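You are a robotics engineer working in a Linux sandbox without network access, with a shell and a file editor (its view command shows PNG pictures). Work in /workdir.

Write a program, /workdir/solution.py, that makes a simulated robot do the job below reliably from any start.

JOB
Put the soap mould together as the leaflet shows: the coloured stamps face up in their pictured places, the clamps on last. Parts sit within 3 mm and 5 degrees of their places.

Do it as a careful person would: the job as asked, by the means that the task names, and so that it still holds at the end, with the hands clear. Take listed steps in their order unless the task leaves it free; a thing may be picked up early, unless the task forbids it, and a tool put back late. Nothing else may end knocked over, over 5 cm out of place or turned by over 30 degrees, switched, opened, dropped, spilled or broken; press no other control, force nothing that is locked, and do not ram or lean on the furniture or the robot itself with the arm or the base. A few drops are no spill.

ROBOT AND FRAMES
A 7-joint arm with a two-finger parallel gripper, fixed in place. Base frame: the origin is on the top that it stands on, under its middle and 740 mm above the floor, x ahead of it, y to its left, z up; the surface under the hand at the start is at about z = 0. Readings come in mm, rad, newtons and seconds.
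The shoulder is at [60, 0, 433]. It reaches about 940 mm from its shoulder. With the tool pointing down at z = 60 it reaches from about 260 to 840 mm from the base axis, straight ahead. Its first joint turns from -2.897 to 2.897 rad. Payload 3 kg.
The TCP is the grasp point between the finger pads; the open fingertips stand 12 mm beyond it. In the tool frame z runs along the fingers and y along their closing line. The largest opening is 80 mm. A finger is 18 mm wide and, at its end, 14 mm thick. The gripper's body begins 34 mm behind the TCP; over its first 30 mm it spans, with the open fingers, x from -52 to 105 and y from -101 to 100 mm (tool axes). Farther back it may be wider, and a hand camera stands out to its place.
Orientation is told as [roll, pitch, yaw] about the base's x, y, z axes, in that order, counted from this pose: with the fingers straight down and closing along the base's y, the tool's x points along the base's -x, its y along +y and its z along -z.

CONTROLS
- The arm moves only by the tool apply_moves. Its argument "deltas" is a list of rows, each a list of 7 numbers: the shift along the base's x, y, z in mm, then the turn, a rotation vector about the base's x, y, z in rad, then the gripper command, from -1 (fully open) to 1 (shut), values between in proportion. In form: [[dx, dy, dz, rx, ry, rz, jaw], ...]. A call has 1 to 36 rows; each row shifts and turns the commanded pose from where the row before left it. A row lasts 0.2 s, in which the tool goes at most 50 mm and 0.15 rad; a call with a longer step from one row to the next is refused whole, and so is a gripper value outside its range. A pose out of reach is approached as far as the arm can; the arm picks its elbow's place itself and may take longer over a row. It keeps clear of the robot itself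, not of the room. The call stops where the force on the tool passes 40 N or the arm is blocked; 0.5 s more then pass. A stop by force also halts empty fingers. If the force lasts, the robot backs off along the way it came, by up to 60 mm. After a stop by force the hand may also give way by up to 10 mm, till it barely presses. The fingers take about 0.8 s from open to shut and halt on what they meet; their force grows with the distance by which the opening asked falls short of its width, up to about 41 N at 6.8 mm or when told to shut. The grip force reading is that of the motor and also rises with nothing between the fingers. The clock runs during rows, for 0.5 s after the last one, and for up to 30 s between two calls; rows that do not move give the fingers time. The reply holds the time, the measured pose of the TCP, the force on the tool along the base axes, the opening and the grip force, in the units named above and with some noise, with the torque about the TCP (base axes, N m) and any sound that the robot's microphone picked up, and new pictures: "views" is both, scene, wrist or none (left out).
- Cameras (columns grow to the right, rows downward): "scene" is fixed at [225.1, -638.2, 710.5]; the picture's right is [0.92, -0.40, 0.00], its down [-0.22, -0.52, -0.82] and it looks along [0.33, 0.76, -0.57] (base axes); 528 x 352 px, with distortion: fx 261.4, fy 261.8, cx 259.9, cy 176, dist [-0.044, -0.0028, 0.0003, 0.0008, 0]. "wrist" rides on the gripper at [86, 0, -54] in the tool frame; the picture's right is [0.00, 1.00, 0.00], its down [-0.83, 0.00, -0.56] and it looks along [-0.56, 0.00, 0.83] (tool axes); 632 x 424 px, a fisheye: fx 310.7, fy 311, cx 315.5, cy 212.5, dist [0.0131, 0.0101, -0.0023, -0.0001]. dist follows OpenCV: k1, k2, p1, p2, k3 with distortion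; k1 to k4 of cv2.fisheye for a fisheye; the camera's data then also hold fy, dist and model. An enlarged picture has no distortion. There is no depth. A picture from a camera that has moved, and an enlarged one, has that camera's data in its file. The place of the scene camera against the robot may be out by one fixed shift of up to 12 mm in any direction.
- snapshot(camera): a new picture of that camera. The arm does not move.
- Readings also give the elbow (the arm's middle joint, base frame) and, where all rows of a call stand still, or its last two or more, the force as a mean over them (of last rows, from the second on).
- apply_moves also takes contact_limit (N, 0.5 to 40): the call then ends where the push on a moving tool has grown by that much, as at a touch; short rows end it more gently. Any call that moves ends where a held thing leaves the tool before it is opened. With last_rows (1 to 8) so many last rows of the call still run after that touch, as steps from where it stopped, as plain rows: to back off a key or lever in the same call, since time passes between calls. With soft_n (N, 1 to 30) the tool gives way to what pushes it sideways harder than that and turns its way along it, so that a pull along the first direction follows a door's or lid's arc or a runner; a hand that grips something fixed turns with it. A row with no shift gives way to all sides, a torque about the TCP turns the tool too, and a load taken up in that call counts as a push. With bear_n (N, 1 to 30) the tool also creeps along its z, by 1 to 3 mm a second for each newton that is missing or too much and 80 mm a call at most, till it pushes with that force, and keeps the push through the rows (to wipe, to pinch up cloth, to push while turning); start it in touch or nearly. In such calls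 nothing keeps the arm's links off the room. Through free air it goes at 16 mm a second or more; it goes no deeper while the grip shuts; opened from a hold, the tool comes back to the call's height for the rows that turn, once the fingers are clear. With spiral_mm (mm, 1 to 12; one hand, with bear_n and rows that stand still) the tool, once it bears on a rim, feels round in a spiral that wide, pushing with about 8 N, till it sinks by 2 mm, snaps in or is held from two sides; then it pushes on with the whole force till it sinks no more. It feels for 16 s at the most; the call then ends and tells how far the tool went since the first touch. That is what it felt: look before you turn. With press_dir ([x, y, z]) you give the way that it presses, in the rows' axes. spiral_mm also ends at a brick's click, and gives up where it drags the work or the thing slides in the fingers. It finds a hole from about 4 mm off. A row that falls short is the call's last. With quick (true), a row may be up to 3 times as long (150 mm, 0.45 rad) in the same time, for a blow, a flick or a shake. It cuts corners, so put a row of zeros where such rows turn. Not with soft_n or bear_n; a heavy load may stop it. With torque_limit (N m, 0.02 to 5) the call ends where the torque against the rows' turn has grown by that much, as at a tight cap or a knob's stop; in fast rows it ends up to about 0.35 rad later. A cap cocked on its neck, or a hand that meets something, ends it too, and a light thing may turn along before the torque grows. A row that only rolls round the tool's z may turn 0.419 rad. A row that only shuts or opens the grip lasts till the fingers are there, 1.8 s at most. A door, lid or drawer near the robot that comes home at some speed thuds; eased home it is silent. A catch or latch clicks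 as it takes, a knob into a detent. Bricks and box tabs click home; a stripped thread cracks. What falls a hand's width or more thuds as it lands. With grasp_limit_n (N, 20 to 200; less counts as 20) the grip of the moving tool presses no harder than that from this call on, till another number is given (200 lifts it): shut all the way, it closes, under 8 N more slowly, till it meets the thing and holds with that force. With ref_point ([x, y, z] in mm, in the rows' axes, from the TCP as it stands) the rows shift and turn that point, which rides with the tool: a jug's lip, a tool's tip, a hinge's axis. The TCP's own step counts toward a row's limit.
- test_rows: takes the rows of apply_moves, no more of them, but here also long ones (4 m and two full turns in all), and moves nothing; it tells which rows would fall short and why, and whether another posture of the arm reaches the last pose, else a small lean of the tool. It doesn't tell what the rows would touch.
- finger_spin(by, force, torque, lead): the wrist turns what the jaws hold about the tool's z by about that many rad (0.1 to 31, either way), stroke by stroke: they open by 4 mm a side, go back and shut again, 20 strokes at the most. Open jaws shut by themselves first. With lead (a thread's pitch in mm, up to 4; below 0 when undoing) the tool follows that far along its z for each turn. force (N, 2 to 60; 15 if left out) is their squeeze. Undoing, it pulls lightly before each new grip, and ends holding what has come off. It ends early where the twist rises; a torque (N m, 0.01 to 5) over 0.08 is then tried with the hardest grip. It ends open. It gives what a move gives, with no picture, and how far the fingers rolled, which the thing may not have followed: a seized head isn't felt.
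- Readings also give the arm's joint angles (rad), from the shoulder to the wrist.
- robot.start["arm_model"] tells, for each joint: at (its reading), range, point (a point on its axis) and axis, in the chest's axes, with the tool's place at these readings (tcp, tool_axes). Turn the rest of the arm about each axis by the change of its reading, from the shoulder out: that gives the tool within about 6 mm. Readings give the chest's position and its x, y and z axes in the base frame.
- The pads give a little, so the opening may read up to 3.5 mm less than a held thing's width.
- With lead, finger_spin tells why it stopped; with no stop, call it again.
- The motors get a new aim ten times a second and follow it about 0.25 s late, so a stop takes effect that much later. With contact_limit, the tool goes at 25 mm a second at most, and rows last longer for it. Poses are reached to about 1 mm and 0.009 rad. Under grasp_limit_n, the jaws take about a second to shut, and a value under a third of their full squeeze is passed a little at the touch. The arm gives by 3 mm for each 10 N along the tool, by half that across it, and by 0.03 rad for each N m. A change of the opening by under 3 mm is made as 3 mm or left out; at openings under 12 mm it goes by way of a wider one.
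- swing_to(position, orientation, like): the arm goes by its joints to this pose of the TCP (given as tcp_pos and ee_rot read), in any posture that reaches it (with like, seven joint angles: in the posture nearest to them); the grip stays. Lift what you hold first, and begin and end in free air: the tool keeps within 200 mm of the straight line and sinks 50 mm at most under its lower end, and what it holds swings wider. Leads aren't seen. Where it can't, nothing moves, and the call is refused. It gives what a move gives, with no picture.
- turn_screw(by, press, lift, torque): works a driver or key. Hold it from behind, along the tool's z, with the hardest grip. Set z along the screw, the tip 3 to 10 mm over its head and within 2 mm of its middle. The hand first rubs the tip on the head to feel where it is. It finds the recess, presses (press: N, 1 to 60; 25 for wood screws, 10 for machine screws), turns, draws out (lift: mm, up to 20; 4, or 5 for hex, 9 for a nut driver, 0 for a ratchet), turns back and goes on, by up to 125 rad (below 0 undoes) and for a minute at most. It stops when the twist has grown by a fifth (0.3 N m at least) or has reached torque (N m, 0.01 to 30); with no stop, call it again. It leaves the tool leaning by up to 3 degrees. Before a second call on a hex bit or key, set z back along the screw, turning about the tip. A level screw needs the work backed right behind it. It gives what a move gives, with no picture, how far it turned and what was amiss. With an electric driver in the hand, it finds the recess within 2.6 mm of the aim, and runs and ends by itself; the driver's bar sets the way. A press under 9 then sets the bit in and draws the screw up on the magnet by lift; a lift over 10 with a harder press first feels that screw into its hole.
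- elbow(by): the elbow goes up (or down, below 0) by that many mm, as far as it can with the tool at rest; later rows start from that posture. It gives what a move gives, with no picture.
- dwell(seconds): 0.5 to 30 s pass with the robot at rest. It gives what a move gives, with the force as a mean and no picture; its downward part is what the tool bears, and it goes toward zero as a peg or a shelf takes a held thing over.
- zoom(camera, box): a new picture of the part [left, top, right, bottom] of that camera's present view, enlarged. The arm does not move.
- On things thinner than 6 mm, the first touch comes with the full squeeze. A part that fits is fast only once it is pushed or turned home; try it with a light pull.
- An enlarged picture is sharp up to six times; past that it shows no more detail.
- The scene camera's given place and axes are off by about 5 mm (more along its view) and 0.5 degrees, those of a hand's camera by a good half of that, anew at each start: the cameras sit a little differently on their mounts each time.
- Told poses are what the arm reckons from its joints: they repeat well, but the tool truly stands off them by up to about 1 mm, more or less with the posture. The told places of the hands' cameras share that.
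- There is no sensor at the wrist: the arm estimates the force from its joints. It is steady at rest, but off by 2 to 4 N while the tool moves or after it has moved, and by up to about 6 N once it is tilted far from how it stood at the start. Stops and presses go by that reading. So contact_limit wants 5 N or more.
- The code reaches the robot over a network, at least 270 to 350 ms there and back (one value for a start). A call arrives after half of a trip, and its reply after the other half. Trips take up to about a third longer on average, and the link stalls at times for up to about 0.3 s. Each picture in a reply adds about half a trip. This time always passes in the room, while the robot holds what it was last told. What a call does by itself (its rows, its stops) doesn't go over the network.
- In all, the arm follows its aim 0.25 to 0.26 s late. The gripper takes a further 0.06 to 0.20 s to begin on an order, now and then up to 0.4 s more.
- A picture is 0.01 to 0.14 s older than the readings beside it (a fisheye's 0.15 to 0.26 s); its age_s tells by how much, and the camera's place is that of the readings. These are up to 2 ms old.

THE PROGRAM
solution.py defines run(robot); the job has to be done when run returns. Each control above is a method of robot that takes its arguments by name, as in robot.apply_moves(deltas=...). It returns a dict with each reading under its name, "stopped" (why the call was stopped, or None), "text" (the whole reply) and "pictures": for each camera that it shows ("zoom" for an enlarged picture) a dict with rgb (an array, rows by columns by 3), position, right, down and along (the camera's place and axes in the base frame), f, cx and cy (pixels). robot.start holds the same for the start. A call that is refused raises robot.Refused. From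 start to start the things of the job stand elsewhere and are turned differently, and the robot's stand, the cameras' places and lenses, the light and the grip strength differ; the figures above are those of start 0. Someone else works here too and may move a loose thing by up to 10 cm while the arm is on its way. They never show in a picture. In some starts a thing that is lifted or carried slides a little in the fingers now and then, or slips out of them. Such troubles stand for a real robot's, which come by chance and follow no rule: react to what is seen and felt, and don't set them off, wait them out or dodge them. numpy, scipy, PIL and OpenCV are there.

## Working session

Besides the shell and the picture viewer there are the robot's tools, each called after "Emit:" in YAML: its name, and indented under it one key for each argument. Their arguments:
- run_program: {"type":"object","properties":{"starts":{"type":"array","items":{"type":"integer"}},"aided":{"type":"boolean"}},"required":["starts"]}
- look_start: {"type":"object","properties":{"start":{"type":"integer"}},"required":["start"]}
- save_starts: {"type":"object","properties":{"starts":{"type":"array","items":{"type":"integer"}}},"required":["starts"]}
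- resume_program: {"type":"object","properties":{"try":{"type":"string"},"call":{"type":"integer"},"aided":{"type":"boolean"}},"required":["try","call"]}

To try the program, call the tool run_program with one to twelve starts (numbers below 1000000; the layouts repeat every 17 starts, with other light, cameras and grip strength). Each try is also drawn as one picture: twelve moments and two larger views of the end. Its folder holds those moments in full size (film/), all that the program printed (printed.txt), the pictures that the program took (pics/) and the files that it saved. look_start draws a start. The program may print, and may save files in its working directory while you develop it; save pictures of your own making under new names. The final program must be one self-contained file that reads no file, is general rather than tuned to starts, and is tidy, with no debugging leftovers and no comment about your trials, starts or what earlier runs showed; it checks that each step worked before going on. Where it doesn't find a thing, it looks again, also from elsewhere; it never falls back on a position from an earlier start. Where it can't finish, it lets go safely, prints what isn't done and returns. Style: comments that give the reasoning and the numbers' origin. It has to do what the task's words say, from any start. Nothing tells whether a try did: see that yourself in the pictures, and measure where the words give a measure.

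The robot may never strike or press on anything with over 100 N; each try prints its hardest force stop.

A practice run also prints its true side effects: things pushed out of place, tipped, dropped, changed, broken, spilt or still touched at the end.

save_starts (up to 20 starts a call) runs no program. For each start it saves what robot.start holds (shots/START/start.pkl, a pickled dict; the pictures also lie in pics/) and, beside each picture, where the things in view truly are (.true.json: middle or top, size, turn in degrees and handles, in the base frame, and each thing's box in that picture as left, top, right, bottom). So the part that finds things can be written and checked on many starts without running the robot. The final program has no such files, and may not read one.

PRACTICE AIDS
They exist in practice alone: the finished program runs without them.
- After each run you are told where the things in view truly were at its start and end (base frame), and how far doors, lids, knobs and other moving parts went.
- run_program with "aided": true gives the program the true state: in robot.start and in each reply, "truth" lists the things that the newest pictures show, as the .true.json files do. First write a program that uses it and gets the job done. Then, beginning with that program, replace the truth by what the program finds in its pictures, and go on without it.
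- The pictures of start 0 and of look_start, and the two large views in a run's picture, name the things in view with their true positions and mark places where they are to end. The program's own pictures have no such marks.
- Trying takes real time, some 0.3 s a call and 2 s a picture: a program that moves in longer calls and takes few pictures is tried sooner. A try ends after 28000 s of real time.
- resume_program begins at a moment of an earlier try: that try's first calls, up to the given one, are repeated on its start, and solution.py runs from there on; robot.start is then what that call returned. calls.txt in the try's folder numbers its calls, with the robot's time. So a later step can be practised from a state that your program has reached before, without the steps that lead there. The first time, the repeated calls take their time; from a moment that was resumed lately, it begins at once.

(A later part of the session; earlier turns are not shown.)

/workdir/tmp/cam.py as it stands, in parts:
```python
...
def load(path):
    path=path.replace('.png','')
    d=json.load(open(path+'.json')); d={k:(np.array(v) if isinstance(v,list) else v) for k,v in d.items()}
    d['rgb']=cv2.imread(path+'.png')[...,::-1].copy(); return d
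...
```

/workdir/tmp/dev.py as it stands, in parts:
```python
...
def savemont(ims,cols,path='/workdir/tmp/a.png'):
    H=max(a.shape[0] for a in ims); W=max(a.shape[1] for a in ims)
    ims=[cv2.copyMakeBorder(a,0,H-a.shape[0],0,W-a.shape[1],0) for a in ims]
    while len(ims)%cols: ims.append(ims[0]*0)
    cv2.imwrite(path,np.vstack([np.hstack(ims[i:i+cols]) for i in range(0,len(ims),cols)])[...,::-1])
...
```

```bash
cd /workdir && cat src/20_vision.py src/30_arm.py tmp/job.py tmp/dev.py build.sh
```

```text
# ---------------------------------------------------------------- pictures

class Camera:
    """How a camera truly sits against its told place, in its own axes."""

    def __init__(self):
        self.offset = np.eye(4)


class View:
    """One picture, with the means to project into it."""

    def __init__(self, picture, camera, screen=None):
        self.camera, self.lens, self.rgb = camera, picture, picture['rgb']
        self.screen = screen or Boxes()          # parts of the robot that stand in the picture
        left, _, right = np.linalg.svd(np.array([picture[k] for k in ('right', 'down', 'along')], float).T)
        self.told = pose(picture['position'], left @ right)
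        self.error = np.eye(4)                   # what the arm's reckoning is off by, for this picture
        # Logarithms make an edge in shade as strong as one in the light.
        self.log = np.log(cv2.GaussianBlur(self.rgb.astype(np.float32), (0, 0), 0.7) + 20)

    @property
    def frame(self):
        return self.told @ self.error @ self.camera.offset

    @property
    def eye(self):
        return self.frame[:3, 3]

    def project(self, points):
        """Pixel positions; points outside the lens's field get positions outside the picture."""
        local = apply(inverse(self.frame), points)
        x, y, z = local[..., 0], local[..., 1], local[..., 2]
        model, k = self.lens.get('model'), self.lens.get('dist')
        side = np.hypot(x, y) + 1e-9
        if model == 'fisheye':
            angle = np.arctan2(side, z)
            square = np.minimum(angle, 1.3) ** 2
            scale = angle * (1 + square * (k[0] + square * (k[1] + square * (k[2] + square * k[3])))) / side
            scale = np.where(angle < 1.1, scale, 10 / side)     # the picture's corners are black
            x, y = x * scale, y * scale
        else:
            z = np.maximum(z, side / 3)
            x, y = x / z, y / z
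            if model == 'radial':
                square = np.minimum(x * x + y * y, 2.5)
                scale = 1 + square * (k[0] + square * (k[1] + square * k[4]))
                x, y = (x * scale + 2 * k[2] * x * y + k[3] * (square + 2 * x * x),
                        y * scale + 2 * k[3] * x * y + k[2] * (square + 2 * y * y))
        # A plain picture's cx and cy count from its corner, an enlarged one's from its first pixel's middle.
        return np.stack([self.lens['f'] * x + self.lens['cx'],
                         self.lens.get('fy', self.lens['f']) * y + self.lens['cy']], -1) - (.5 if model else 0)

    def holds(self, pixels, margin=2):
        height, width = self.rgb.shape[:2]
        return ((pixels > margin) & (pixels < np.array([width, height]) - 1 - margin)).all(-1)

    def shows(self, points, blockers):
        seen = self.holds(self.project(points))
        seen[seen] = ~(blockers + self.screen).hide(self.eye, points[seen])
        return seen


def sample(image, pixels):
    """Bilinear values of an image at an array of pixel positions."""
    flat = pixels.reshape(-1, 2).astype(np.float32)
    count = len(flat)
    rows = np.zeros((count // 1024 + 1, 1024, 2), np.float32)      # remap takes no very long rows
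    rows.reshape(-1, 2)[:count] = flat
    values = cv2.remap(image, rows, None, cv2.INTER_LINEAR, borderMode=cv2.BORDER_REPLICATE)
    return values.reshape((-1,) + image.shape[2:])[:count].reshape(pixels.shape[:-1] + image.shape[2:])


# ---------------------------------------------------------------- fitting models to edges

EDGE_STEP = 0.5        # px between the samples of a profile across an edge
EDGE_FLOOR = 0.012     # log contrast per px that grain and wood figure reach by themselves


class EdgeProbe:
    """Contrast profiles across the edges that one view should show of one thing."""

    def __init__(self, thing, view, blockers, reach, spacing=9):
        self.thing, self.view = thing, view
        self.count = 0
        points, along, edge = self._choose_points(blockers, spacing)
        if not len(points):
            return
        self.count, self.points, self.edge = len(points), points, edge
        world = apply(thing.pose, points)
        self.pixels = view.project(world)
        slopes = np.stack([view.project(world + .1 * axis) - self.pixels for axis in np.eye(3)], -1) / .1
        tangent = unit((slopes @ (along @ thing.pose[:3, :3].T)[..., None])[..., 0])
        self.normal = tangent[:, ::-1] * [1, -1]
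        self.slope = (self.normal[:, None] @ slopes)[:, 0]           # px across the edge per mm
        self.scale = np.linalg.norm(self.slope, axis=1)
        span = math.ceil(min(60, max(3, reach * np.median(self.scale) + 1.5)) / EDGE_STEP)
        self.offsets = np.arange(-span, span + 1) * EDGE_STEP
        across = np.arange(-span - 2, span + 3) * EDGE_STEP
        grid = (self.pixels[:, None, None] + across[:, None, None] * self.normal[:, None, None]
                + np.linspace(-.4, .4, 5)[:, None] * spacing * tangent[:, None, None])
        profile = sample(view.log, grid).mean(2)
        change = (profile[:, 4:] - profile[:, :-4]) / (4 * EDGE_STEP)
        # Wood on wood often differs in hue alone, so hue counts double.
        grey = change.mean(2, keepdims=True)
        self.contrast = np.sqrt(grey[..., 0] ** 2 + 4 * ((change - grey) ** 2).mean(2))
        # The points of one edge share their errors, so a long edge counts as a few only.
        self.share = 1 / np.sqrt(np.maximum(1, np.bincount(edge)[edge] / 3))

    def _choose_points(self, blockers, spacing):
        shape, frame, view = self.thing.shape, self.thing.pose, self.view
        eye = apply(inverse(frame), view.eye)
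        start, end = shape.edge_ends[:, 0], shape.edge_ends[:, 1]
        length = np.linalg.norm(end - start, axis=1)
        direction = (end - start) / length[:, None]
        nearest = start + direction * np.clip(((eye - start) * direction).sum(1), 0, length)[:, None]
        step = np.maximum(np.linalg.norm(nearest - eye, axis=1), 40) * spacing / view.lens['f']
        counts = np.maximum(1, ((length - 2 * shape.rounding) / step).astype(int))
        edge = np.repeat(np.arange(len(counts)), counts)
        part = (np.arange(len(edge)) - (np.cumsum(counts) - counts)[edge] + .5) / counts[edge]
        points = start[edge] + (end - start)[edge] * part[:, None]
        along, faces, sense = direction[edge], shape.edge_faces[edge], shape.edge_sense[edge]
        to_eye = unit(eye - points)
        facing = (faces @ to_eye[..., None])[..., 0]
        sideways = np.linalg.norm(np.cross(to_eye, along), axis=1)
        pixel_length = length[edge] * sideways * view.lens['f'] / np.linalg.norm(eye - points, axis=1)
        keep = (np.where(sense > 0, facing.max(1) > .05, facing.min(1) > .15)
                & (sideways > .25) & (pixel_length > .8 * spacing))
        # A rounded edge shows where the sight line grazes it, or else along its crown.
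        crown = unit(faces.sum(1))
        graze = unit(np.cross(to_eye, along))
        graze *= np.sign((graze * crown).sum(1))[:, None]
        outward = np.where((facing.min(1) < .05)[:, None], graze, crown)
        clear = points + .4 * crown
        points = points + shape.rounding * (sense > 0)[:, None] * (outward - faces.sum(1))
        keep[keep] = view.holds(view.project(apply(frame, points[keep])), 5)
        keep[keep] = view.shows(apply(frame, clear[keep]), blockers + self.thing.boxes)
        return points[keep], along[keep], edge[keep]

    def jacobian(self, frame, world):
        """Pixels across each edge per twist of a frame that carries the points."""
        slope = self.slope @ frame[:3, :3]
        return np.c_[slope, np.cross(apply(inverse(frame), world), slope)]

    def peaks(self, count=4):
        """Offsets and strengths (0 to 1) of the clearest steps in each profile."""
        before, middle, after = self.contrast[:, :-2], self.contrast[:, 1:-1], self.contrast[:, 2:]
        height = np.where((middle >= before) & (middle > after) & (middle > EDGE_FLOOR), middle, 0)
        best = np.argsort(-height, axis=1)[:, :count]
        fraction = (before - after) / (2 * np.minimum(before - 2 * middle + after, -1e-9))
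        offset = self.offsets[1:-1][best] + EDGE_STEP * np.take_along_axis(fraction, best, 1).clip(-1, 1)
        height = np.take_along_axis(height, best, 1)
        # Sharpening rings a strong edge with weak ones; they count for little.
        return offset, height / (height + 2 * EDGE_FLOOR) * np.sqrt(height / (height[:, :1] + 1e-9))


class Unknown:
    """A pose that a fit may change, and how far (one sigma for each twist axis) it may be off."""

    def __init__(self, owner, field, sigma):
        self.owner, self.field, self.sigma = owner, field, np.maximum(sigma, 1e-6)
        self.prior = self.value

    @property
    def value(self):
        return getattr(self.owner, self.field)

    def move(self, twist):
        setattr(self.owner, self.field, nudged(self.value, twist))


def fit(things, views, unknowns, others=(), reaches=(4, 1.5, .8)):
    """Moves the unknowns till the things' edges lie on those in the views.

    reaches: how far (mm) to search for the edges, round by round.  Returns the last probes.
    """
    index = {id(unknown.owner): 6 * n for n, unknown in enumerate(unknowns)}
    stiffness = np.concatenate([unknown.sigma for unknown in unknowns]) ** -2.0
    probes = []
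    for reach in reaches:
        probes = []
        for thing in things:
            blockers = boxes_of(t for t in (*things, *others) if t is not thing)
            probes += [EdgeProbe(thing, view, blockers, reach) for view in views]
        probes = [probe for probe in probes if probe.count]
        if not probes:
            break
        rows = []
        for probe in probes:
            world, view = apply(probe.thing.pose, probe.points), probe.view
            block = np.zeros((probe.count, len(stiffness)))
            for owner, frame, sign in ((probe.thing, probe.thing.pose, 1), (view.camera, view.frame, -1),
                                       (view, view.told @ view.error, -1)):
                if id(owner) in index:
                    block[:, index[id(owner)]:index[id(owner)] + 6] = sign * probe.jacobian(frame, world)
            rows.append(block)
        jacobian = np.concatenate(rows)
        offset, strength = (np.concatenate(part) for part in zip(*(probe.peaks() for probe in probes)))
        scale = np.concatenate([probe.scale for probe in probes])
        share = np.concatenate([probe.share for probe in probes])
        noise = np.hypot(.35, .12 * scale)             # px: the picture's and the model's own error
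        drift = np.concatenate([twist_between(unknown.prior, unknown.value) for unknown in unknowns])
        twist = np.zeros(len(stiffness))
        # The gate narrows step by step, so that each point settles on the step that agrees with the rest.
        for gate in np.geomspace(reach / 2, reach / 12, 10):
            width = np.hypot(gate * scale, noise)[:, None]
            miss = offset - (jacobian @ twist)[:, None]
            belief = strength * np.exp(-.5 * (miss / width) ** 2)
            best = belief.argmax(1)[:, None]
            weight = np.take_along_axis(belief, best, 1)[:, 0] * share / noise ** 2
            target = np.take_along_axis(offset, best, 1)[:, 0]
            twist = np.linalg.solve(jacobian.T @ (weight[:, None] * jacobian) + np.diag(stiffness),
                                    jacobian.T @ (weight * target) - stiffness * drift)
        for n, unknown in enumerate(unknowns):
            unknown.move(twist[6 * n:6 * n + 6])
        miss = offset - (jacobian @ twist)[:, None]
        agreed = (strength * (abs(miss) < 2.5 * noise[:, None])).max(1)
        best = (strength * np.exp(-.5 * (miss / (2 * noise[:, None])) ** 2)).argmax(1)[:, None]
        bounds = np.cumsum([probe.count for probe in probes])[:-1]
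        for probe, part, left in zip(probes, np.split(agreed, bounds),
                                     np.split(np.take_along_axis(miss, best, 1)[:, 0], bounds)):
            probe.agreed, probe.miss = part, left
    return probes


# ---------------------------------------------------------------- the arm

TOOL_DOWN = np.diag([-1.0, 1.0, -1.0])     # the tool's axes at roll = pitch = yaw = 0
FULL_OPENING = 80.0
SHOULDER = np.array([60.0, 0.0, 433.0])


def tool_pose(position, yaw, pitch=0.0, roll=0.0):
    """At pitch 0 the camera looks along the yaw and 56 degrees down; more pitch steepens its view."""
    return pose(position, turn(2, yaw) @ turn(1, pitch) @ turn(0, roll) @ TOOL_DOWN)


def between(start, end, step=40.0, turn_step=.14):
    """Evenly spaced poses on the straight way, the start left out."""
    shift = end[:3, 3] - start[:3, 3]
    spin = to_rotvec(end[:3, :3] @ start[:3, :3].T)
    count = max(1, math.ceil(np.linalg.norm(shift) / step), math.ceil(np.linalg.norm(spin) / turn_step))
    return [pose(start[:3, 3] + shift * part, from_rotvec(spin * part) @ start[:3, :3])
            for part in np.arange(1, count + 1) / count]


class Arm:
    """Moves the tool through absolute poses and keeps the latest readings."""

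    def __init__(self, robot):
        self.robot = robot
        self.opening = FULL_OPENING          # as asked; the reading is self.width
        self._note(robot.start)
        self.aim = self.tool

    def _note(self, reply):
        self.reply = reply
        self.tool = pose(reply['tcp_pos'], Rotation.from_euler('xyz', reply['ee_rot']).as_matrix() @ TOOL_DOWN)
        self.width = reply['width']
        self.force = np.array(reply.get('mean force', reply['ft_force']))
        self.joints = np.array(reply['joint angles'])

    def _rows(self, poses, start):
        jaw = 1 - 2 * self.opening / FULL_OPENING
        return [[*map(float, b[:3, 3] - a[:3, 3]), *map(float, to_rotvec(b[:3, :3] @ a[:3, :3].T)), float(jaw)]
                for a, b in zip([start] + poses, poses)]

    def follow(self, poses, **options):
        """Goes through the poses, one a row.  Returns why it was stopped, or None."""
        for first in range(0, len(poses), 36):
            chunk = poses[first:first + 36]
            self._note(self.robot.apply_moves(deltas=self._rows(chunk, self.aim), **options))
            self.aim = chunk[-1]
            if self.reply['stopped']:
                self.aim = self.tool
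                return self.reply['stopped']
        return None

    def move(self, target, step=40.0, rest=0, **options):
        return self.follow(between(self.aim, target, step) + [target] * rest, **options)

    def set_opening(self, opening, **options):
        self.opening = float(np.clip(opening, 0, FULL_OPENING))
        return self.follow([self.aim] * 3, **options)


def polar(position):
    """Distance and bearing from the first joint's axis."""
    x, y = position[0] - SHOULDER[0], position[1] - SHOULDER[1]
    return math.hypot(x, y), math.atan2(y, x)


def from_polar(radius, bearing, height):
    return np.array([SHOULDER[0] + radius * math.cos(bearing), SHOULDER[1] + radius * math.sin(bearing), height])


def arm_coordinates(tool):
    """Radius, bearing, height, twist about the tool against the bearing, and lean (two numbers).

    The last joint allows twists from -119 to 209 degrees, so the twist is counted round 45 degrees.
    """
    radius, bearing = polar(tool[:3, 3])
    rotation = turn(2, -bearing) @ tool[:3, :3] @ TOOL_DOWN
    axis = np.cross([0, 0, 1], rotation[:, 2])
    lean = unit(axis) * math.atan2(np.linalg.norm(axis), rotation[2, 2])
    twist = yaw_of(from_rotvec(-lean) @ rotation)
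    return np.array([radius, bearing, tool[2, 3], wrap(twist - 45 * DEG) + 45 * DEG, lean[0], lean[1]])


def from_arm_coordinates(radius, bearing, height, twist, lean_x, lean_y):
    return pose(from_polar(radius, bearing, height),
                turn(2, bearing) @ from_rotvec([lean_x, lean_y, 0]) @ turn(2, twist) @ TOOL_DOWN)


def arc(start, end):
    """Poses from start to end round the robot, never through its body or past the last joint's stops."""
    a, b = arm_coordinates(start), arm_coordinates(end)
    change = abs(b - a)
    way = np.linalg.norm([change[0], change[1] * max(a[0], b[0]), change[2]])
    spin = np.hypot(abs((b - a)[1] + (b - a)[3]), np.hypot(*change[4:])) + change[1] * np.hypot(*(abs(a) + abs(b))[4:])
    count = max(1, math.ceil(way / 42), math.ceil(spin / .13))
    return [from_arm_coordinates(*(a + (b - a) * part)) for part in np.arange(1, count + 1) / count]


import pickle
def run(robot):
    a=Arm(robot)
    up=shifted(a.tool,[0,0,max(0,400-a.tool[2,3])]); a.move(up)
    out=[];truth={}
    P=[(400,b,18) for b in (80,40,0,-40,-80)]+[(560,b,8) for b in (-60,-25,10,45,75)]
    for r,b,p in P:
        T=tool_pose(from_polar(r,b*DEG,400),b*DEG,p*DEG)
        s=a.follow(arc(a.aim,T)+[T],views='wrist')
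        if s or np.linalg.norm(a.tool[:3,3]-T[:3,3])>2: print(r,b,s,a.tool[:3,3]-T[:3,3])
        out.append(a.reply['pictures']['wrist'])
        for t in a.reply['truth']: truth[t['name'],tuple(t['centre'])]=t
    for t in robot.start['truth']: truth[t['name'],tuple(t['centre'])]=t
    pickle.dump((out,list(truth.values()),robot.start),open('survey.pkl','wb'))
    print(len(truth))
import glob,json,sys,time,pickle,os
exec(compile(''.join(open(f).read() for f in sorted(glob.glob('/workdir/src/*.py'))),'/workdir/tmp/all.py','exec'))
open('/workdir/tmp/all.py','w').write(''.join(open(f).read() for f in sorted(glob.glob('/workdir/src/*.py'))))
np.set_printoptions(precision=2,suppress=True,linewidth=170)
def loadpic(path):
    path=path.replace('.png','')
    d=json.load(open(path+'.json')); d={k:(np.array(v) if isinstance(v,list) else v) for k,v in d.items()}
    d['rgb']=cv2.imread(path+'.png')[...,::-1].copy(); return d
def draw(view,probes,k=1):
    im=cv2.resize(view.rgb,None,fx=k,fy=k,interpolation=cv2.INTER_CUBIC)
    for p in probes:
        if p.view is view:
            for q,a in zip(view.project(apply(p.thing.pose,p.points)),p.agreed):
                cv2.circle(im,tuple(int(round(((x+.5)*k-.5)*8)) for x in q),8,(0,255,0) if a>.25 else (255,0,0),-1,cv2.LINE_AA,3)
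    return im
def savemont(ims,cols,path='/workdir/tmp/a.png'):
    H=max(a.shape[0] for a in ims); W=max(a.shape[1] for a in ims)
    ims=[cv2.copyMakeBorder(a,0,H-a.shape[0],0,W-a.shape[1],0) for a in ims]
    while len(ims)%cols: ims.append(ims[0]*0)
    cv2.imwrite(path,np.vstack([np.hstack(ims[i:i+cols]) for i in range(0,len(ims),cols)])[...,::-1])
def show(T): return f'{T[:3,3]} rpy {np.degrees(Rotation.from_matrix(T[:3,:3]).as_euler("xyz"))}'
CT=pose([86,0,-54],np.array([[0,1,0],[-.8272,0,-.5619],[-.5619,0,.8272]]).T)
def mkview(f,cam,w=80):
    v=View(loadpic(f),cam); v.screen=(finger_boxes(w).grown(2)+HAND_BODY).at(v.told@inverse(CT)); return v
def dims(things,views,U,others=(),reach=1.8,pix=False):
    "joint linear solve for plane offsets (symmetric in x)"
    probes=[]
    for t in things:
        bl=boxes_of(o for o in (*things,*others) if o is not t)
        probes+=[p for p in (EdgeProbe(t,v,bl,reach) for v in views) if p.count]
    idx={id(u.owner):6*n for n,u in enumerate(U)}; N=6*len(U); keys={}; ent=[]; r0=0; rows=[]
    for p in probes:
        w=apply(p.thing.pose,p.points); b=np.zeros((p.count,N)); v=p.view
        for o,f,s in((p.thing,p.thing.pose,1),(v.camera,v.frame,-1),(v,v.told@v.error,-1)):
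            if id(o) in idx: b[:,idx[id(o)]:idx[id(o)]+6]=s*p.jacobian(f,w)
        rows.append(b); sl=p.slope@p.thing.pose[:3,:3]; E=p.thing.shape.edge_ends[p.edge]
        for i in range(p.count):
            for k in range(3):
                if E[i,0,k]==E[i,1,k]:
                    c=E[i,0,k]; sg=np.sign(c) if k==0 else 1
                    ent.append((r0+i,keys.setdefault((p.thing.kind,'xyz'[k],round(c*sg,2)),len(keys)),sl[i,k]*sg))
            if pix and v.lens.get('model'):
                for k in range(2): ent.append((r0+i,keys.setdefault(('pix','uv'[k],0),len(keys)),p.normal[i,k]))
        r0+=p.count
    J=np.zeros((r0,N+len(keys))); J[:,:N]=np.concatenate(rows)
    for r,c,v in ent: J[r,N+c]+=v
    off,st=(np.concatenate(x) for x in zip(*(p.peaks() for p in probes)))
    sc=np.concatenate([p.scale for p in probes]); sh=np.concatenate([p.share for p in probes]); nz=np.hypot(.35,.12*sc)
    K=np.r_[np.concatenate([u.sigma for u in U])**-2.,np.ones(len(keys))*2]; x=np.zeros(J.shape[1])
    dr=np.r_[np.concatenate([twist_between(u.prior,u.value) for u in U]),np.zeros(len(keys))]
    for g in np.geomspace(reach/1.5,.15,15):
        bel=st*np.exp(-.5*((off-(J@x)[:,None])/np.hypot(g*sc,nz)[:,None])**2); b=bel.argmax(1)[:,None]
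        w=np.take_along_axis(bel,b,1)[:,0]*sh/nz**2; tg=np.take_along_axis(off,b,1)[:,0]
        x=np.linalg.solve(J.T@(w[:,None]*J)+np.diag(K),J.T@(w*tg)-K*dr)
    last=None
    for k in sorted(keys):
        if k[:2]!=last: print('\n',*k[:2],end=': '); last=k[:2]
        print(f'{k[2]}>{k[2]+x[N+keys[k]]:.2f}',end=' ')
    print()
    return x[:N].reshape(-1,6)
#!/bin/sh
# concatenates the sources; an optional argument replaces the job module (for experiments)
cd /workdir
if [ -n "$1" ]; then cat $(ls src/*.py | grep -v 90_) "$1" > solution.py; else cat src/*.py > solution.py; fi
```

```bash
cd /workdir && head -c 9000 tmp/list.txt; ls runs/011_start21 runs/011_start21/*; cat runs/011_start21/printed.txt | head -20; cat runs/011_start21/calls.txt
```

```text
== start 0 [288.3, 375.4, 335.7] [0.003, -0.002, -0.004] scene [ 225.1 -638.2  710.5] [ 0.3267  0.7561 -0.5671] 261.4 (352, 528, 3) 310.7 (424, 632, 3) [0.0, -0.0, 432.8]
   blue soap stamp [378, -266, 6] [36, 56, 11] -57  
   dark mould clamp [183, 459, 14] [208, 12, 28] 78  
   dark mould clamp [526, 484, 14] [208, 12, 28] 86  
   green soap stamp [196, -200, 6] [36, 56, 11] -67  
   long divider [372, 534, 29] [172, 4, 46] -82  
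   mould end [478, -108, 29] [158, 12, 46] -101  
   mould end [519, -116, 29] [158, 12, 46] -101  
   mould side [419, 540, 33] [254, 12, 54] -82  
   mould side [467, 547, 33] [254, 12, 54] 98  
   orange soap stamp [264, 9, 6] [36, 56, 11] 97  
   pink soap stamp [484, 113, 6] [36, 56, 11] 141  
   purple soap stamp [671, -72, 6] [36, 56, 11] 134  
   short divider [395, -93, 29] [156, 4, 46] -101  
   short divider [436, -100, 29] [156, 4, 46] -101  
   soap mould base [285, 200, 12] [280, 217, 24] -90  
   yellow soap stamp [331, -27, 6] [36, 56, 11] -4  
== start 1 [418.5, 61.5, 349.4] [0.0, 0.0, 0.0] scene [ 52.1 643.1 705.6] [ 0.1373 -0.4474 -0.8838] 216.2 (352, 528, 3) 310.7 (424, 632, 3) [-0.2, 0.1, 432.9]
   blue soap stamp [221, -32, 6] [36, 56, 11] 38  
   dark mould clamp [102, 721, 14] [208, 12, 28] -113  
   dark mould clamp [324, 717, 20] [208, 12, 28] -83  
   green soap stamp [455, -45, 6] [36, 56, 11] 92  
   long divider [371, 724, 29] [172, 4, 46] -83  
   mould end [477, 330, 23] [158, 12, 46] 117  
   mould end [661, 84, 23] [158, 12, 46] -104  
   mould side [419, 730, 33] [254, 12, 54] -83  
   mould side [467, 736, 33] [254, 12, 54] 97  
   orange soap stamp [303, 143, 6] [36, 56, 11] -88  
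   pink soap stamp [335, 84, 6] [36, 56, 11] 74  
   purple soap stamp [582, 17, 6] [36, 56, 11] 147  
   short divider [416, 127, 29] [156, 4, 46] -93  
   short divider [458, 125, 29] [156, 4, 46] -93  
   slotted rest [479, 124, 10] [100, 162, 20] -93  
   yellow soap stamp [357, 209, 6] [36, 56, 11] -176  
== start 2 [460.2, 149.8, 332.8] [0.0, 0.0, 0.0] scene [ 219.1 -492.8  705.6] [-0.0548  0.4639 -0.8842] 223.4 (352, 528, 3) 310.7 (424, 632, 3) [-0.2, 0.0, 433.0]
   blue soap stamp [197, -147, 6] [36, 56, 11] -147  
   dark mould clamp [648, 232, 20] [208, 12, 28] -144  
   dark mould clamp [676, 193, 20] [208, 12, 28] -144  
   green soap stamp [280, -192, 6] [36, 56, 11] 48  
   long divider [705, 155, 29] [172, 4, 46] -144  
   mould end [398, -154, 23] [158, 12, 46] -41  
   mould end [472, -436, 23] [158, 12, 46] -31  
   mould side [733, 116, 33] [254, 12, 54] -144  
   mould side [762, 78, 33] [254, 12, 54] 36  
   orange soap stamp [213, 45, 6] [36, 56, 11] -164  
   pink soap stamp [544, -109, 6] [36, 56, 11] 136  
   purple soap stamp [259, -367, 6] [36, 56, 11] -166  
   short divider [329, -237, 29] [156, 4, 46] -135  
   short divider [359, -267, 29] [156, 4, 46] -135  
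   soap mould base [449, 46, 12] [280, 217, 24] -135  
   yellow soap stamp [251, -49, 6] [36, 56, 11] -2  
== start 3 [281.8, 465.2, 305.6] [0.0, 0.0, 0.0] scene [ 394.6 -491.9  707.2] [-0.3449  0.5185 -0.7824] 243.5 (352, 528, 3) 310.7 (424, 632, 3) [0.1, 0.0, 433.0]
   blue soap stamp [270, -64, 6] [36, 56, 11] -78  
   dark mould clamp [-6, 369, 14] [208, 12, 28] -1  
   dark mould clamp [248, 567, 20] [208, 12, 28] -90  
   green soap stamp [371, -175, 6] [36, 56, 11] -42  
   long divider [296, 567, 29] [172, 4, 46] -90  
   mould end [454, 236, 23] [158, 12, 46] -69  
   mould end [549, -125, 6] [158, 12, 46] -2 90 
   mould side [344, 566, 33] [254, 12, 54] -90  
   mould side [392, 566, 33] [254, 12, 54] 90  
   orange soap stamp [175, 43, 6] [36, 56, 11] 176  
   pink soap stamp [257, -184, 6] [36, 56, 11] -4  
   purple soap stamp [581, 15, 6] [36, 56, 11] 99  
   short divider [350, -35, 29] [156, 4, 46] -90  
   short divider [392, -35, 29] [156, 4, 46] -90  
   slotted rest [296, 567, 10] [100, 228, 20] -90  
   yellow soap stamp [177, -99, 6] [36, 56, 11] 85  
== start 4 [428.1, 289.9, 335.2] [0.0, 0.0, 0.0] scene [ 55.7 642.4 547. ] [ 0.37  -0.489 -0.79 ] 216.2 (352, 528, 3) 310.7 (424, 632, 3) [0.1, -0.2, 432.9]
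   blue soap stamp [199, 96, 6] [36, 56, 11] -94  
   dark mould clamp [216, 766, 14] [208, 12, 28] 109  
   dark mould clamp [350, 690, 20] [208, 12, 28] -87  
   green soap stamp [207, 156, 6] [36, 56, 11] -95  
   leaflet [634, 403, 133] [420, 193, 265] -93  
   long divider [398, 692, 29] [172, 4, 46] -87  
   mould end [500, 122, 29] [158, 12, 46] -86  
   mould end [632, 33, 23] [158, 12, 46] 95  
   mould side [446, 695, 33] [254, 12, 54] -87  
   mould side [494, 697, 33] [254, 12, 54] 93  
   orange soap stamp [464, 468, 6] [36, 56, 11] -120  
   pink soap stamp [458, 260, 6] [36, 56, 11] 46  
   purple soap stamp [292, 157, 6] [36, 56, 11] 55  
   short divider [374, 113, 29] [156, 4, 46] -86  
   short divider [416, 116, 29] [156, 4, 46] -86  
   yellow soap stamp [362, -15, 6] [36, 56, 11] -82  
== start 5 [497.2, 257.2, 299.1] [0.0, 0.0, 0.0] scene [  57.8 -644.3  707.2] [ 0.501   0.3658 -0.7844] 260.5 (352, 528, 3) 310.7 (424, 632, 3) [-0.1, 0.0, 432.7]
   blue soap stamp [158, -132, 6] [36, 56, 11] -112  
   dark mould clamp [467, 374, 14] [208, 12, 28] 94  
   dark mould clamp [527, -164, 14] [208, 12, 28] -118  
   green soap stamp [19, -277, 6] [36, 56, 11] -66  
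   long divider [666, 191, 29] [172, 4, 46] -108  
   mould end [353, -332, 29] [158, 12, 46] -135  
   mould end [465, -466, 23] [158, 12, 46] -155  
   mould side [712, 176, 33] [254, 12, 54] -108  
   mould side [757, 162, 33] [254, 12, 54] 72  
   orange soap stamp [238, -209, 6] [36, 56, 11] 148  
   pink soap stamp [265, -424, 6] [36, 56, 11] 17  
   purple soap stamp [199, -74, 6] [36, 56, 11] -129  
   short divider [294, -272, 29] [156, 4, 46] -135  
   short divider [323, -302, 29] [156, 4, 46] -135  
   slotted rest [666, 191, 10] [100, 228, 20] -108  
   yellow soap stamp [173, -264, 6] [36, 56, 11] -128  
== start 6 [143.7, 507.0, 318.6] [0.0, 0.0, 0.0] scene [ 403.6 -488.3  709.8] [ 0.2333  0.7535 -0.6147] 249.5 (352, 528, 3) 310.7 (424, 632, 3) [-0.0, -0.2, 432.9]
   blue soap stamp [386, 205, 6] [36, 56, 11] -23  
   dark mould clamp [73, 585, 14] [208, 12, 28] -31  
   dark mould clamp [445, 610, 14] [208, 12, 28] 101  
   green soap stamp [263, -116, 6] [36, 56, 11] 132  
   long divider [266, 656, 29] [172, 4, 46] -74  
   mould end [450, 272, 23] [158, 12, 46] 94  
   mould end [478, 56, 29] [158, 12, 46] -92  
   mould side [312, 669, 33] [254, 12, 54] -74  
   mould side [358, 682, 33] [254, 12, 54] 106  
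   orange soap stamp [204, 147, 6] [36, 56, 11] -80  
   pink soap stamp [586, 86, 6] [36, 56, 11] -14  
   purple soap stamp [255, 89, 6] [36, 56, 11] -86  
   short divider [352, 61, 29] [156, 4, 46] -92  
   short divider [394, 59, 29] [156, 4, 46] -92  
   soap mould base [235, 350, 12] [280, 217, 24] -90  
   yellow soap stamp [240, 28, 6] [36, 56, 11] 83  
== start 7 [399.9, -195.6, 302.5] [0.0, 0.0, 0.002] scene [395.7 493.  706.1] [-0.2779 -0.4513 -0.848 ] 242.3 (352, 528, 3) 310.7 (424, 632, 3) [-0.1, 0.1, 432.8]
   blue soap stamp [181, -71, 6] [36, 56, 11] -134  
   dark mould clamp [440, 329, 14] [208, 12, 28] 57  
   dark mould clamp [654, 281, 20] [208, 12, 28] -150  
   green soap stamp [230, -346, 6] [36, 56, 11] -6  
   leaflet [710, -152, 133] [420, 193, 265] -136  
   long divider [678, 239, 29] [172, 4, 46] -150  
   mould end [369, -226, 29] [158, 12, 46] -132  
   mould end [481, -351, 23] [158, 12, 46] -14  
   mould side [702, 198, 33] [254, 12, 54] -150  
   mould side [725, 156, 33] [254, 12, 54] 30  
   orange soap stamp [212, -21, 6] [36, 56, 11] -129  
   pink soap stamp [479, -84, 6] [36, 56, 11] -18  
   purple soap stamp [558, -51, 6] [36, 56, 11] 59  
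   short divider [307, -169, 29] [156, 4, 46] -132  
   short divider [338, -197, 29] [156, 4, 46] -132  
   slotted rest [353, -211, 10] [100, 162, 20] -132  
== start 8 [195.3, -351.1, 321.0] [0.0, 0.0, 0.0] scene [ 397.4 -496.6  544.4] [-0.1712  0.219  -0.9606] 216.2 (352, 528, 3) 310.7 (424, 632, 3) [0.0, -0.1, 433.1]
   blue soap stamp [246, -236, 6] [36, 56, 11] 40  
   dark mould clamp [507, 327, 14] [208, 12, 28] 9  
   dark mould clamp [623, 188, 19] [208, 12, 28] 57 3 
   green soap stamp [23, -290, 6] [36, 56, 11] 88  
   long divider [631, 112, 29] [172, 4, 46] -122  
   mould end [312, -432, 29] [158, 12, 46] -135  
   mould end [410, -529, 23] [158, 12, 46] -111  
   mould side [671, 87, 33] [254, 12, 54] -122  
   mould side [712, 61, 33] [254, 12, 54] 58  
   orange soap stamp [436, -212, 6] [36, 56, 11] -55  
   pink soap stamp [176, -506, 6] [36, 56, 11] 72  
   purple soap stamp [379, -300, 6] [36, 56, 11] -19  
   short divider [223, -343, 29] [156, 4, 46] -135  
   short divider [252, -373, 29] [156, 4, 46] -135  
   slotted rest [267, -387, 10] [100, 162, 20] -135  
   yellow soap stamp [135, -216, 6] [36, 56, 11] -146  
== start 9 [302.0, 307.2, 334.3] [0.0, 0.0, 0.0] scene [  runs/011_start21/calls.txt
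runs/011_start21/film.png
runs/011_start21/printed.txt
runs/011_start21/solution.py
runs/011_start21/survey.pkl

runs/011_start21:
calls.txt
film
film.png
pics
printed.txt
solution.py
survey.pkl

runs/011_start21/film:
00_0s.png
01_0s.png
02_8s.png
03_8s.png
04_14s.png
05_14s.png
06_20s.png
07_20s.png
08_26s.png
09_26s.png
10_31s.png
11_31s.png

runs/011_start21/pics:
000_scene.json
000_scene.png
000_wrist.json
000_wrist.png
002_wrist.json
002_wrist.png
003_wrist.json
003_wrist.png
005_wrist.json
005_wrist.png
006_wrist.json
006_wrist.png
008_wrist.json
008_wrist.png
009_wrist.json
009_wrist.png
011_wrist.json
011_wrist.png
012_wrist.json
012_wrist.png
014_wrist.json
014_wrist.png
015_wrist.json
015_wrist.png
560 75 None [173.56133474 -80.71846272   0.        ]
19
1 1.1 s apply_moves
2 4.6 s apply_moves
3 7.7 s apply_moves
4 10.8 s apply_moves
5 13.8 s apply_moves
6 16.9 s apply_moves
7 19.7 s apply_moves
8 22.8 s apply_moves
9 25.9 s apply_moves
10 28.9 s apply_moves
11 30.8 s apply_moves
```

View /workdir/start0/pics/000_scene.png

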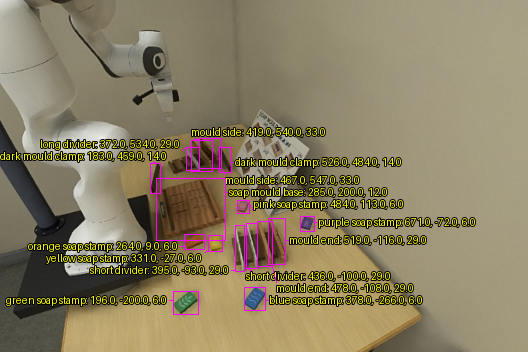

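```bash
cd /workdir && cat > tmp/sv.py <<'E'
exec(open('/workdir/tmp/dev.py').read())
import sys
out,tr,st=pickle.load(open(glob.glob(f'runs/*_start{sys.argv[1]}/survey.pkl')[-1],'rb'))
savemont([cv2.resize(o['rgb'],None,fx=.6,fy=.6,interpolation=cv2.INTER_AREA) for o in out]+[cv2.resize(st['pictures']['scene']['rgb'],None,fx=.71,fy=.71,interpolation=cv2.INTER_AREA)],4)
for o in out: print(np.array(o['position']),np.array(o['along']),o.get('age_s'))
print(tr[0])
print(st.keys())
print(st['arm_model'])
E
python3 tmp/sv.py 21
```

```text
[118.1 329.7 477.9] [ 0.04  0.28 -0.96] 0.215
[315.6 214.7 477.9] [ 0.22  0.18 -0.96] 0.204
[394.2  -0.2 478.5] [ 0.28  0.   -0.96] 0.213
[ 315.6 -215.3  478.3] [ 0.21 -0.17 -0.96] 0.192
[ 116.6 -329.8  478.3] [ 0.05 -0.27 -0.96] 0.218
[ 300.5 -417.5  465.4] [ 0.22 -0.38 -0.9 ] 0.198
[ 496.6 -203.8  466.1] [ 0.4  -0.19 -0.9 ] 0.207
[534.3  84.  465.8] [ 0.43  0.08 -0.9 ] 0.22
[400.6 341.8 465.9] [ 0.31  0.31 -0.9 ] 0.212
[334.2 396.4 466.4] [ 0.25  0.36 -0.9 ] 0.21
{'name': 'pink soap stamp', 'centre': [458.0, 260.0, 6.0], 'size': [36.0, 56.0, 11.0], 'yaw': 46.0, 'tilt': 0, 'foot_top_z': [0.0, 11.0]}
dict_keys(['stopped', 'text', 't', 'tcp_pos', 'ee_rot', 'ft_force', 'wrist_torque', 'width', 'gripper_force', 'joint angles', 'elbow', 'chest position', 'chest axes', 'truth', 'pictures', 'arm_model'])
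{'at': [1.26571, -0.20438, 0.22218, 2.56633, 0.06405, 0.77562, 1.43972], 'range': [[-2.86234, 2.86234], [-1.72788, 1.72788], [-2.86234, 2.86234], [0.10472, 3.03687], [-2.86234, 2.86234], [-0.57596, 3.12414], [-3.64774, 2.07694]], 'point': [[60.0, 0.0, 0.0], [60.0, 0.0, 0.0], [40.7, -61.2, 309.5], [47.1, 19.5, 325.8], [85.3, 344.9, 109.3], [85.3, 344.9, 109.3], [96.9, 432.2, 2.3]], 'axis': [[0.0, 0.0, 1.0], [-0.9538, 0.3003, 0.0], [-0.0609, -0.1936, 0.9792], [-0.9952, 0.0871, -0.0447], [0.0928, 0.6941, -0.7139], [-0.9912, 0.1327, 0.0001], [-0.0001, 0.0002, -1.0]], 'slides': [False, False, False, False, False, False, False], 'tcp': [96.9, 432.2, -97.7], 'tool_axes': [[-1.0, 0.002, 0.0001], [0.002, 1.0, 0.0002], [-0.0001, 0.0002, -1.0]]}
```

View /workdir/tmp/a.png

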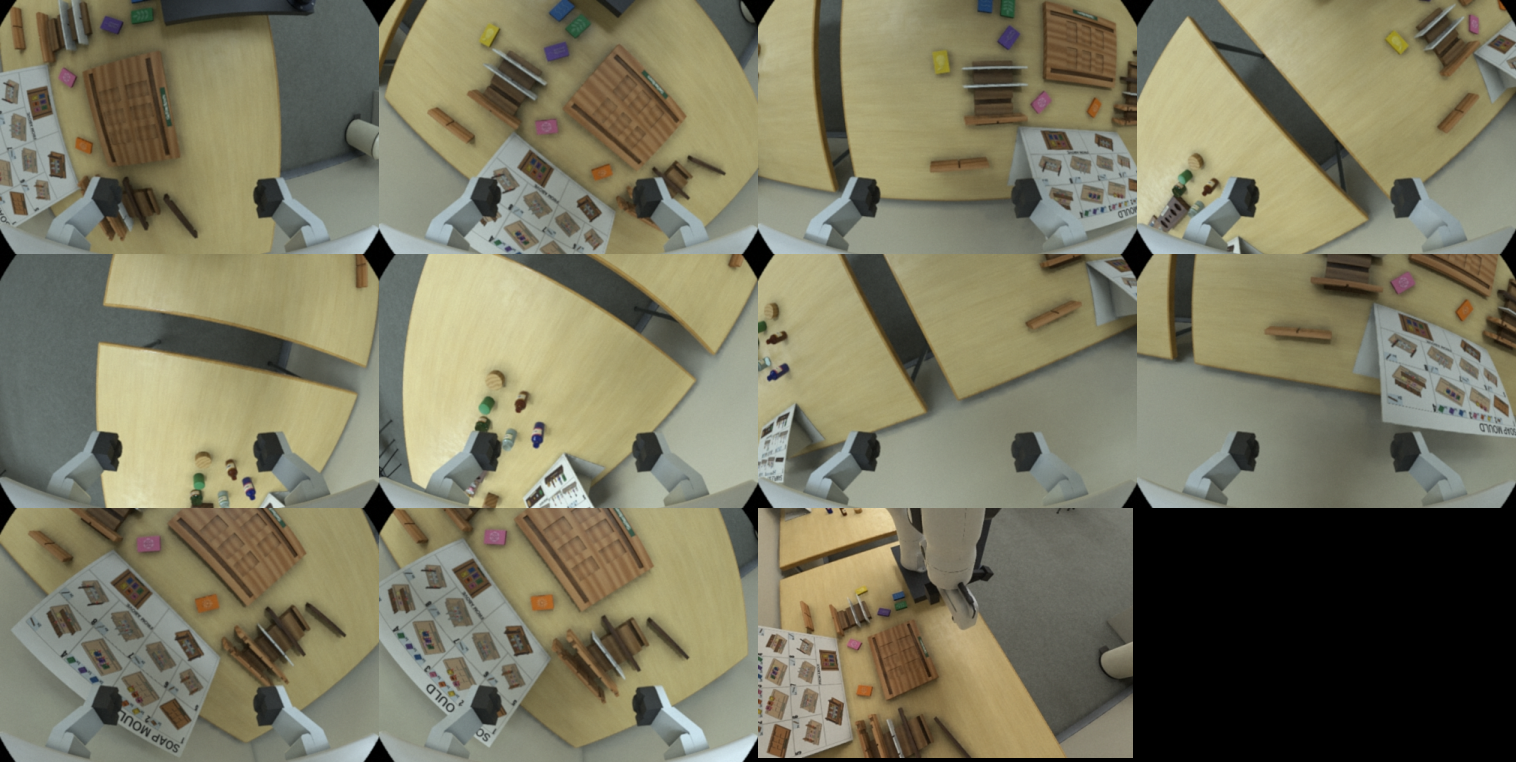

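```bash
cd /workdir && sed -i "s/print(r,b,s,a.tool\[:3,3\]-T\[:3,3\])/print(r,b,s,a.tool[:3,3]-T[:3,3],a.reply['text'][:700]); a.aim=a.tool/" tmp/job.py && ./build.sh tmp/job.py && grep -n "print" tmp/job.py
```

```text
10:        if s or np.linalg.norm(a.tool[:3,3]-T[:3,3])>2: print(r,b,s,a.tool[:3,3]-T[:3,3],a.reply['text'][:700]); a.aim=a.tool
15:    print(len(truth))
```

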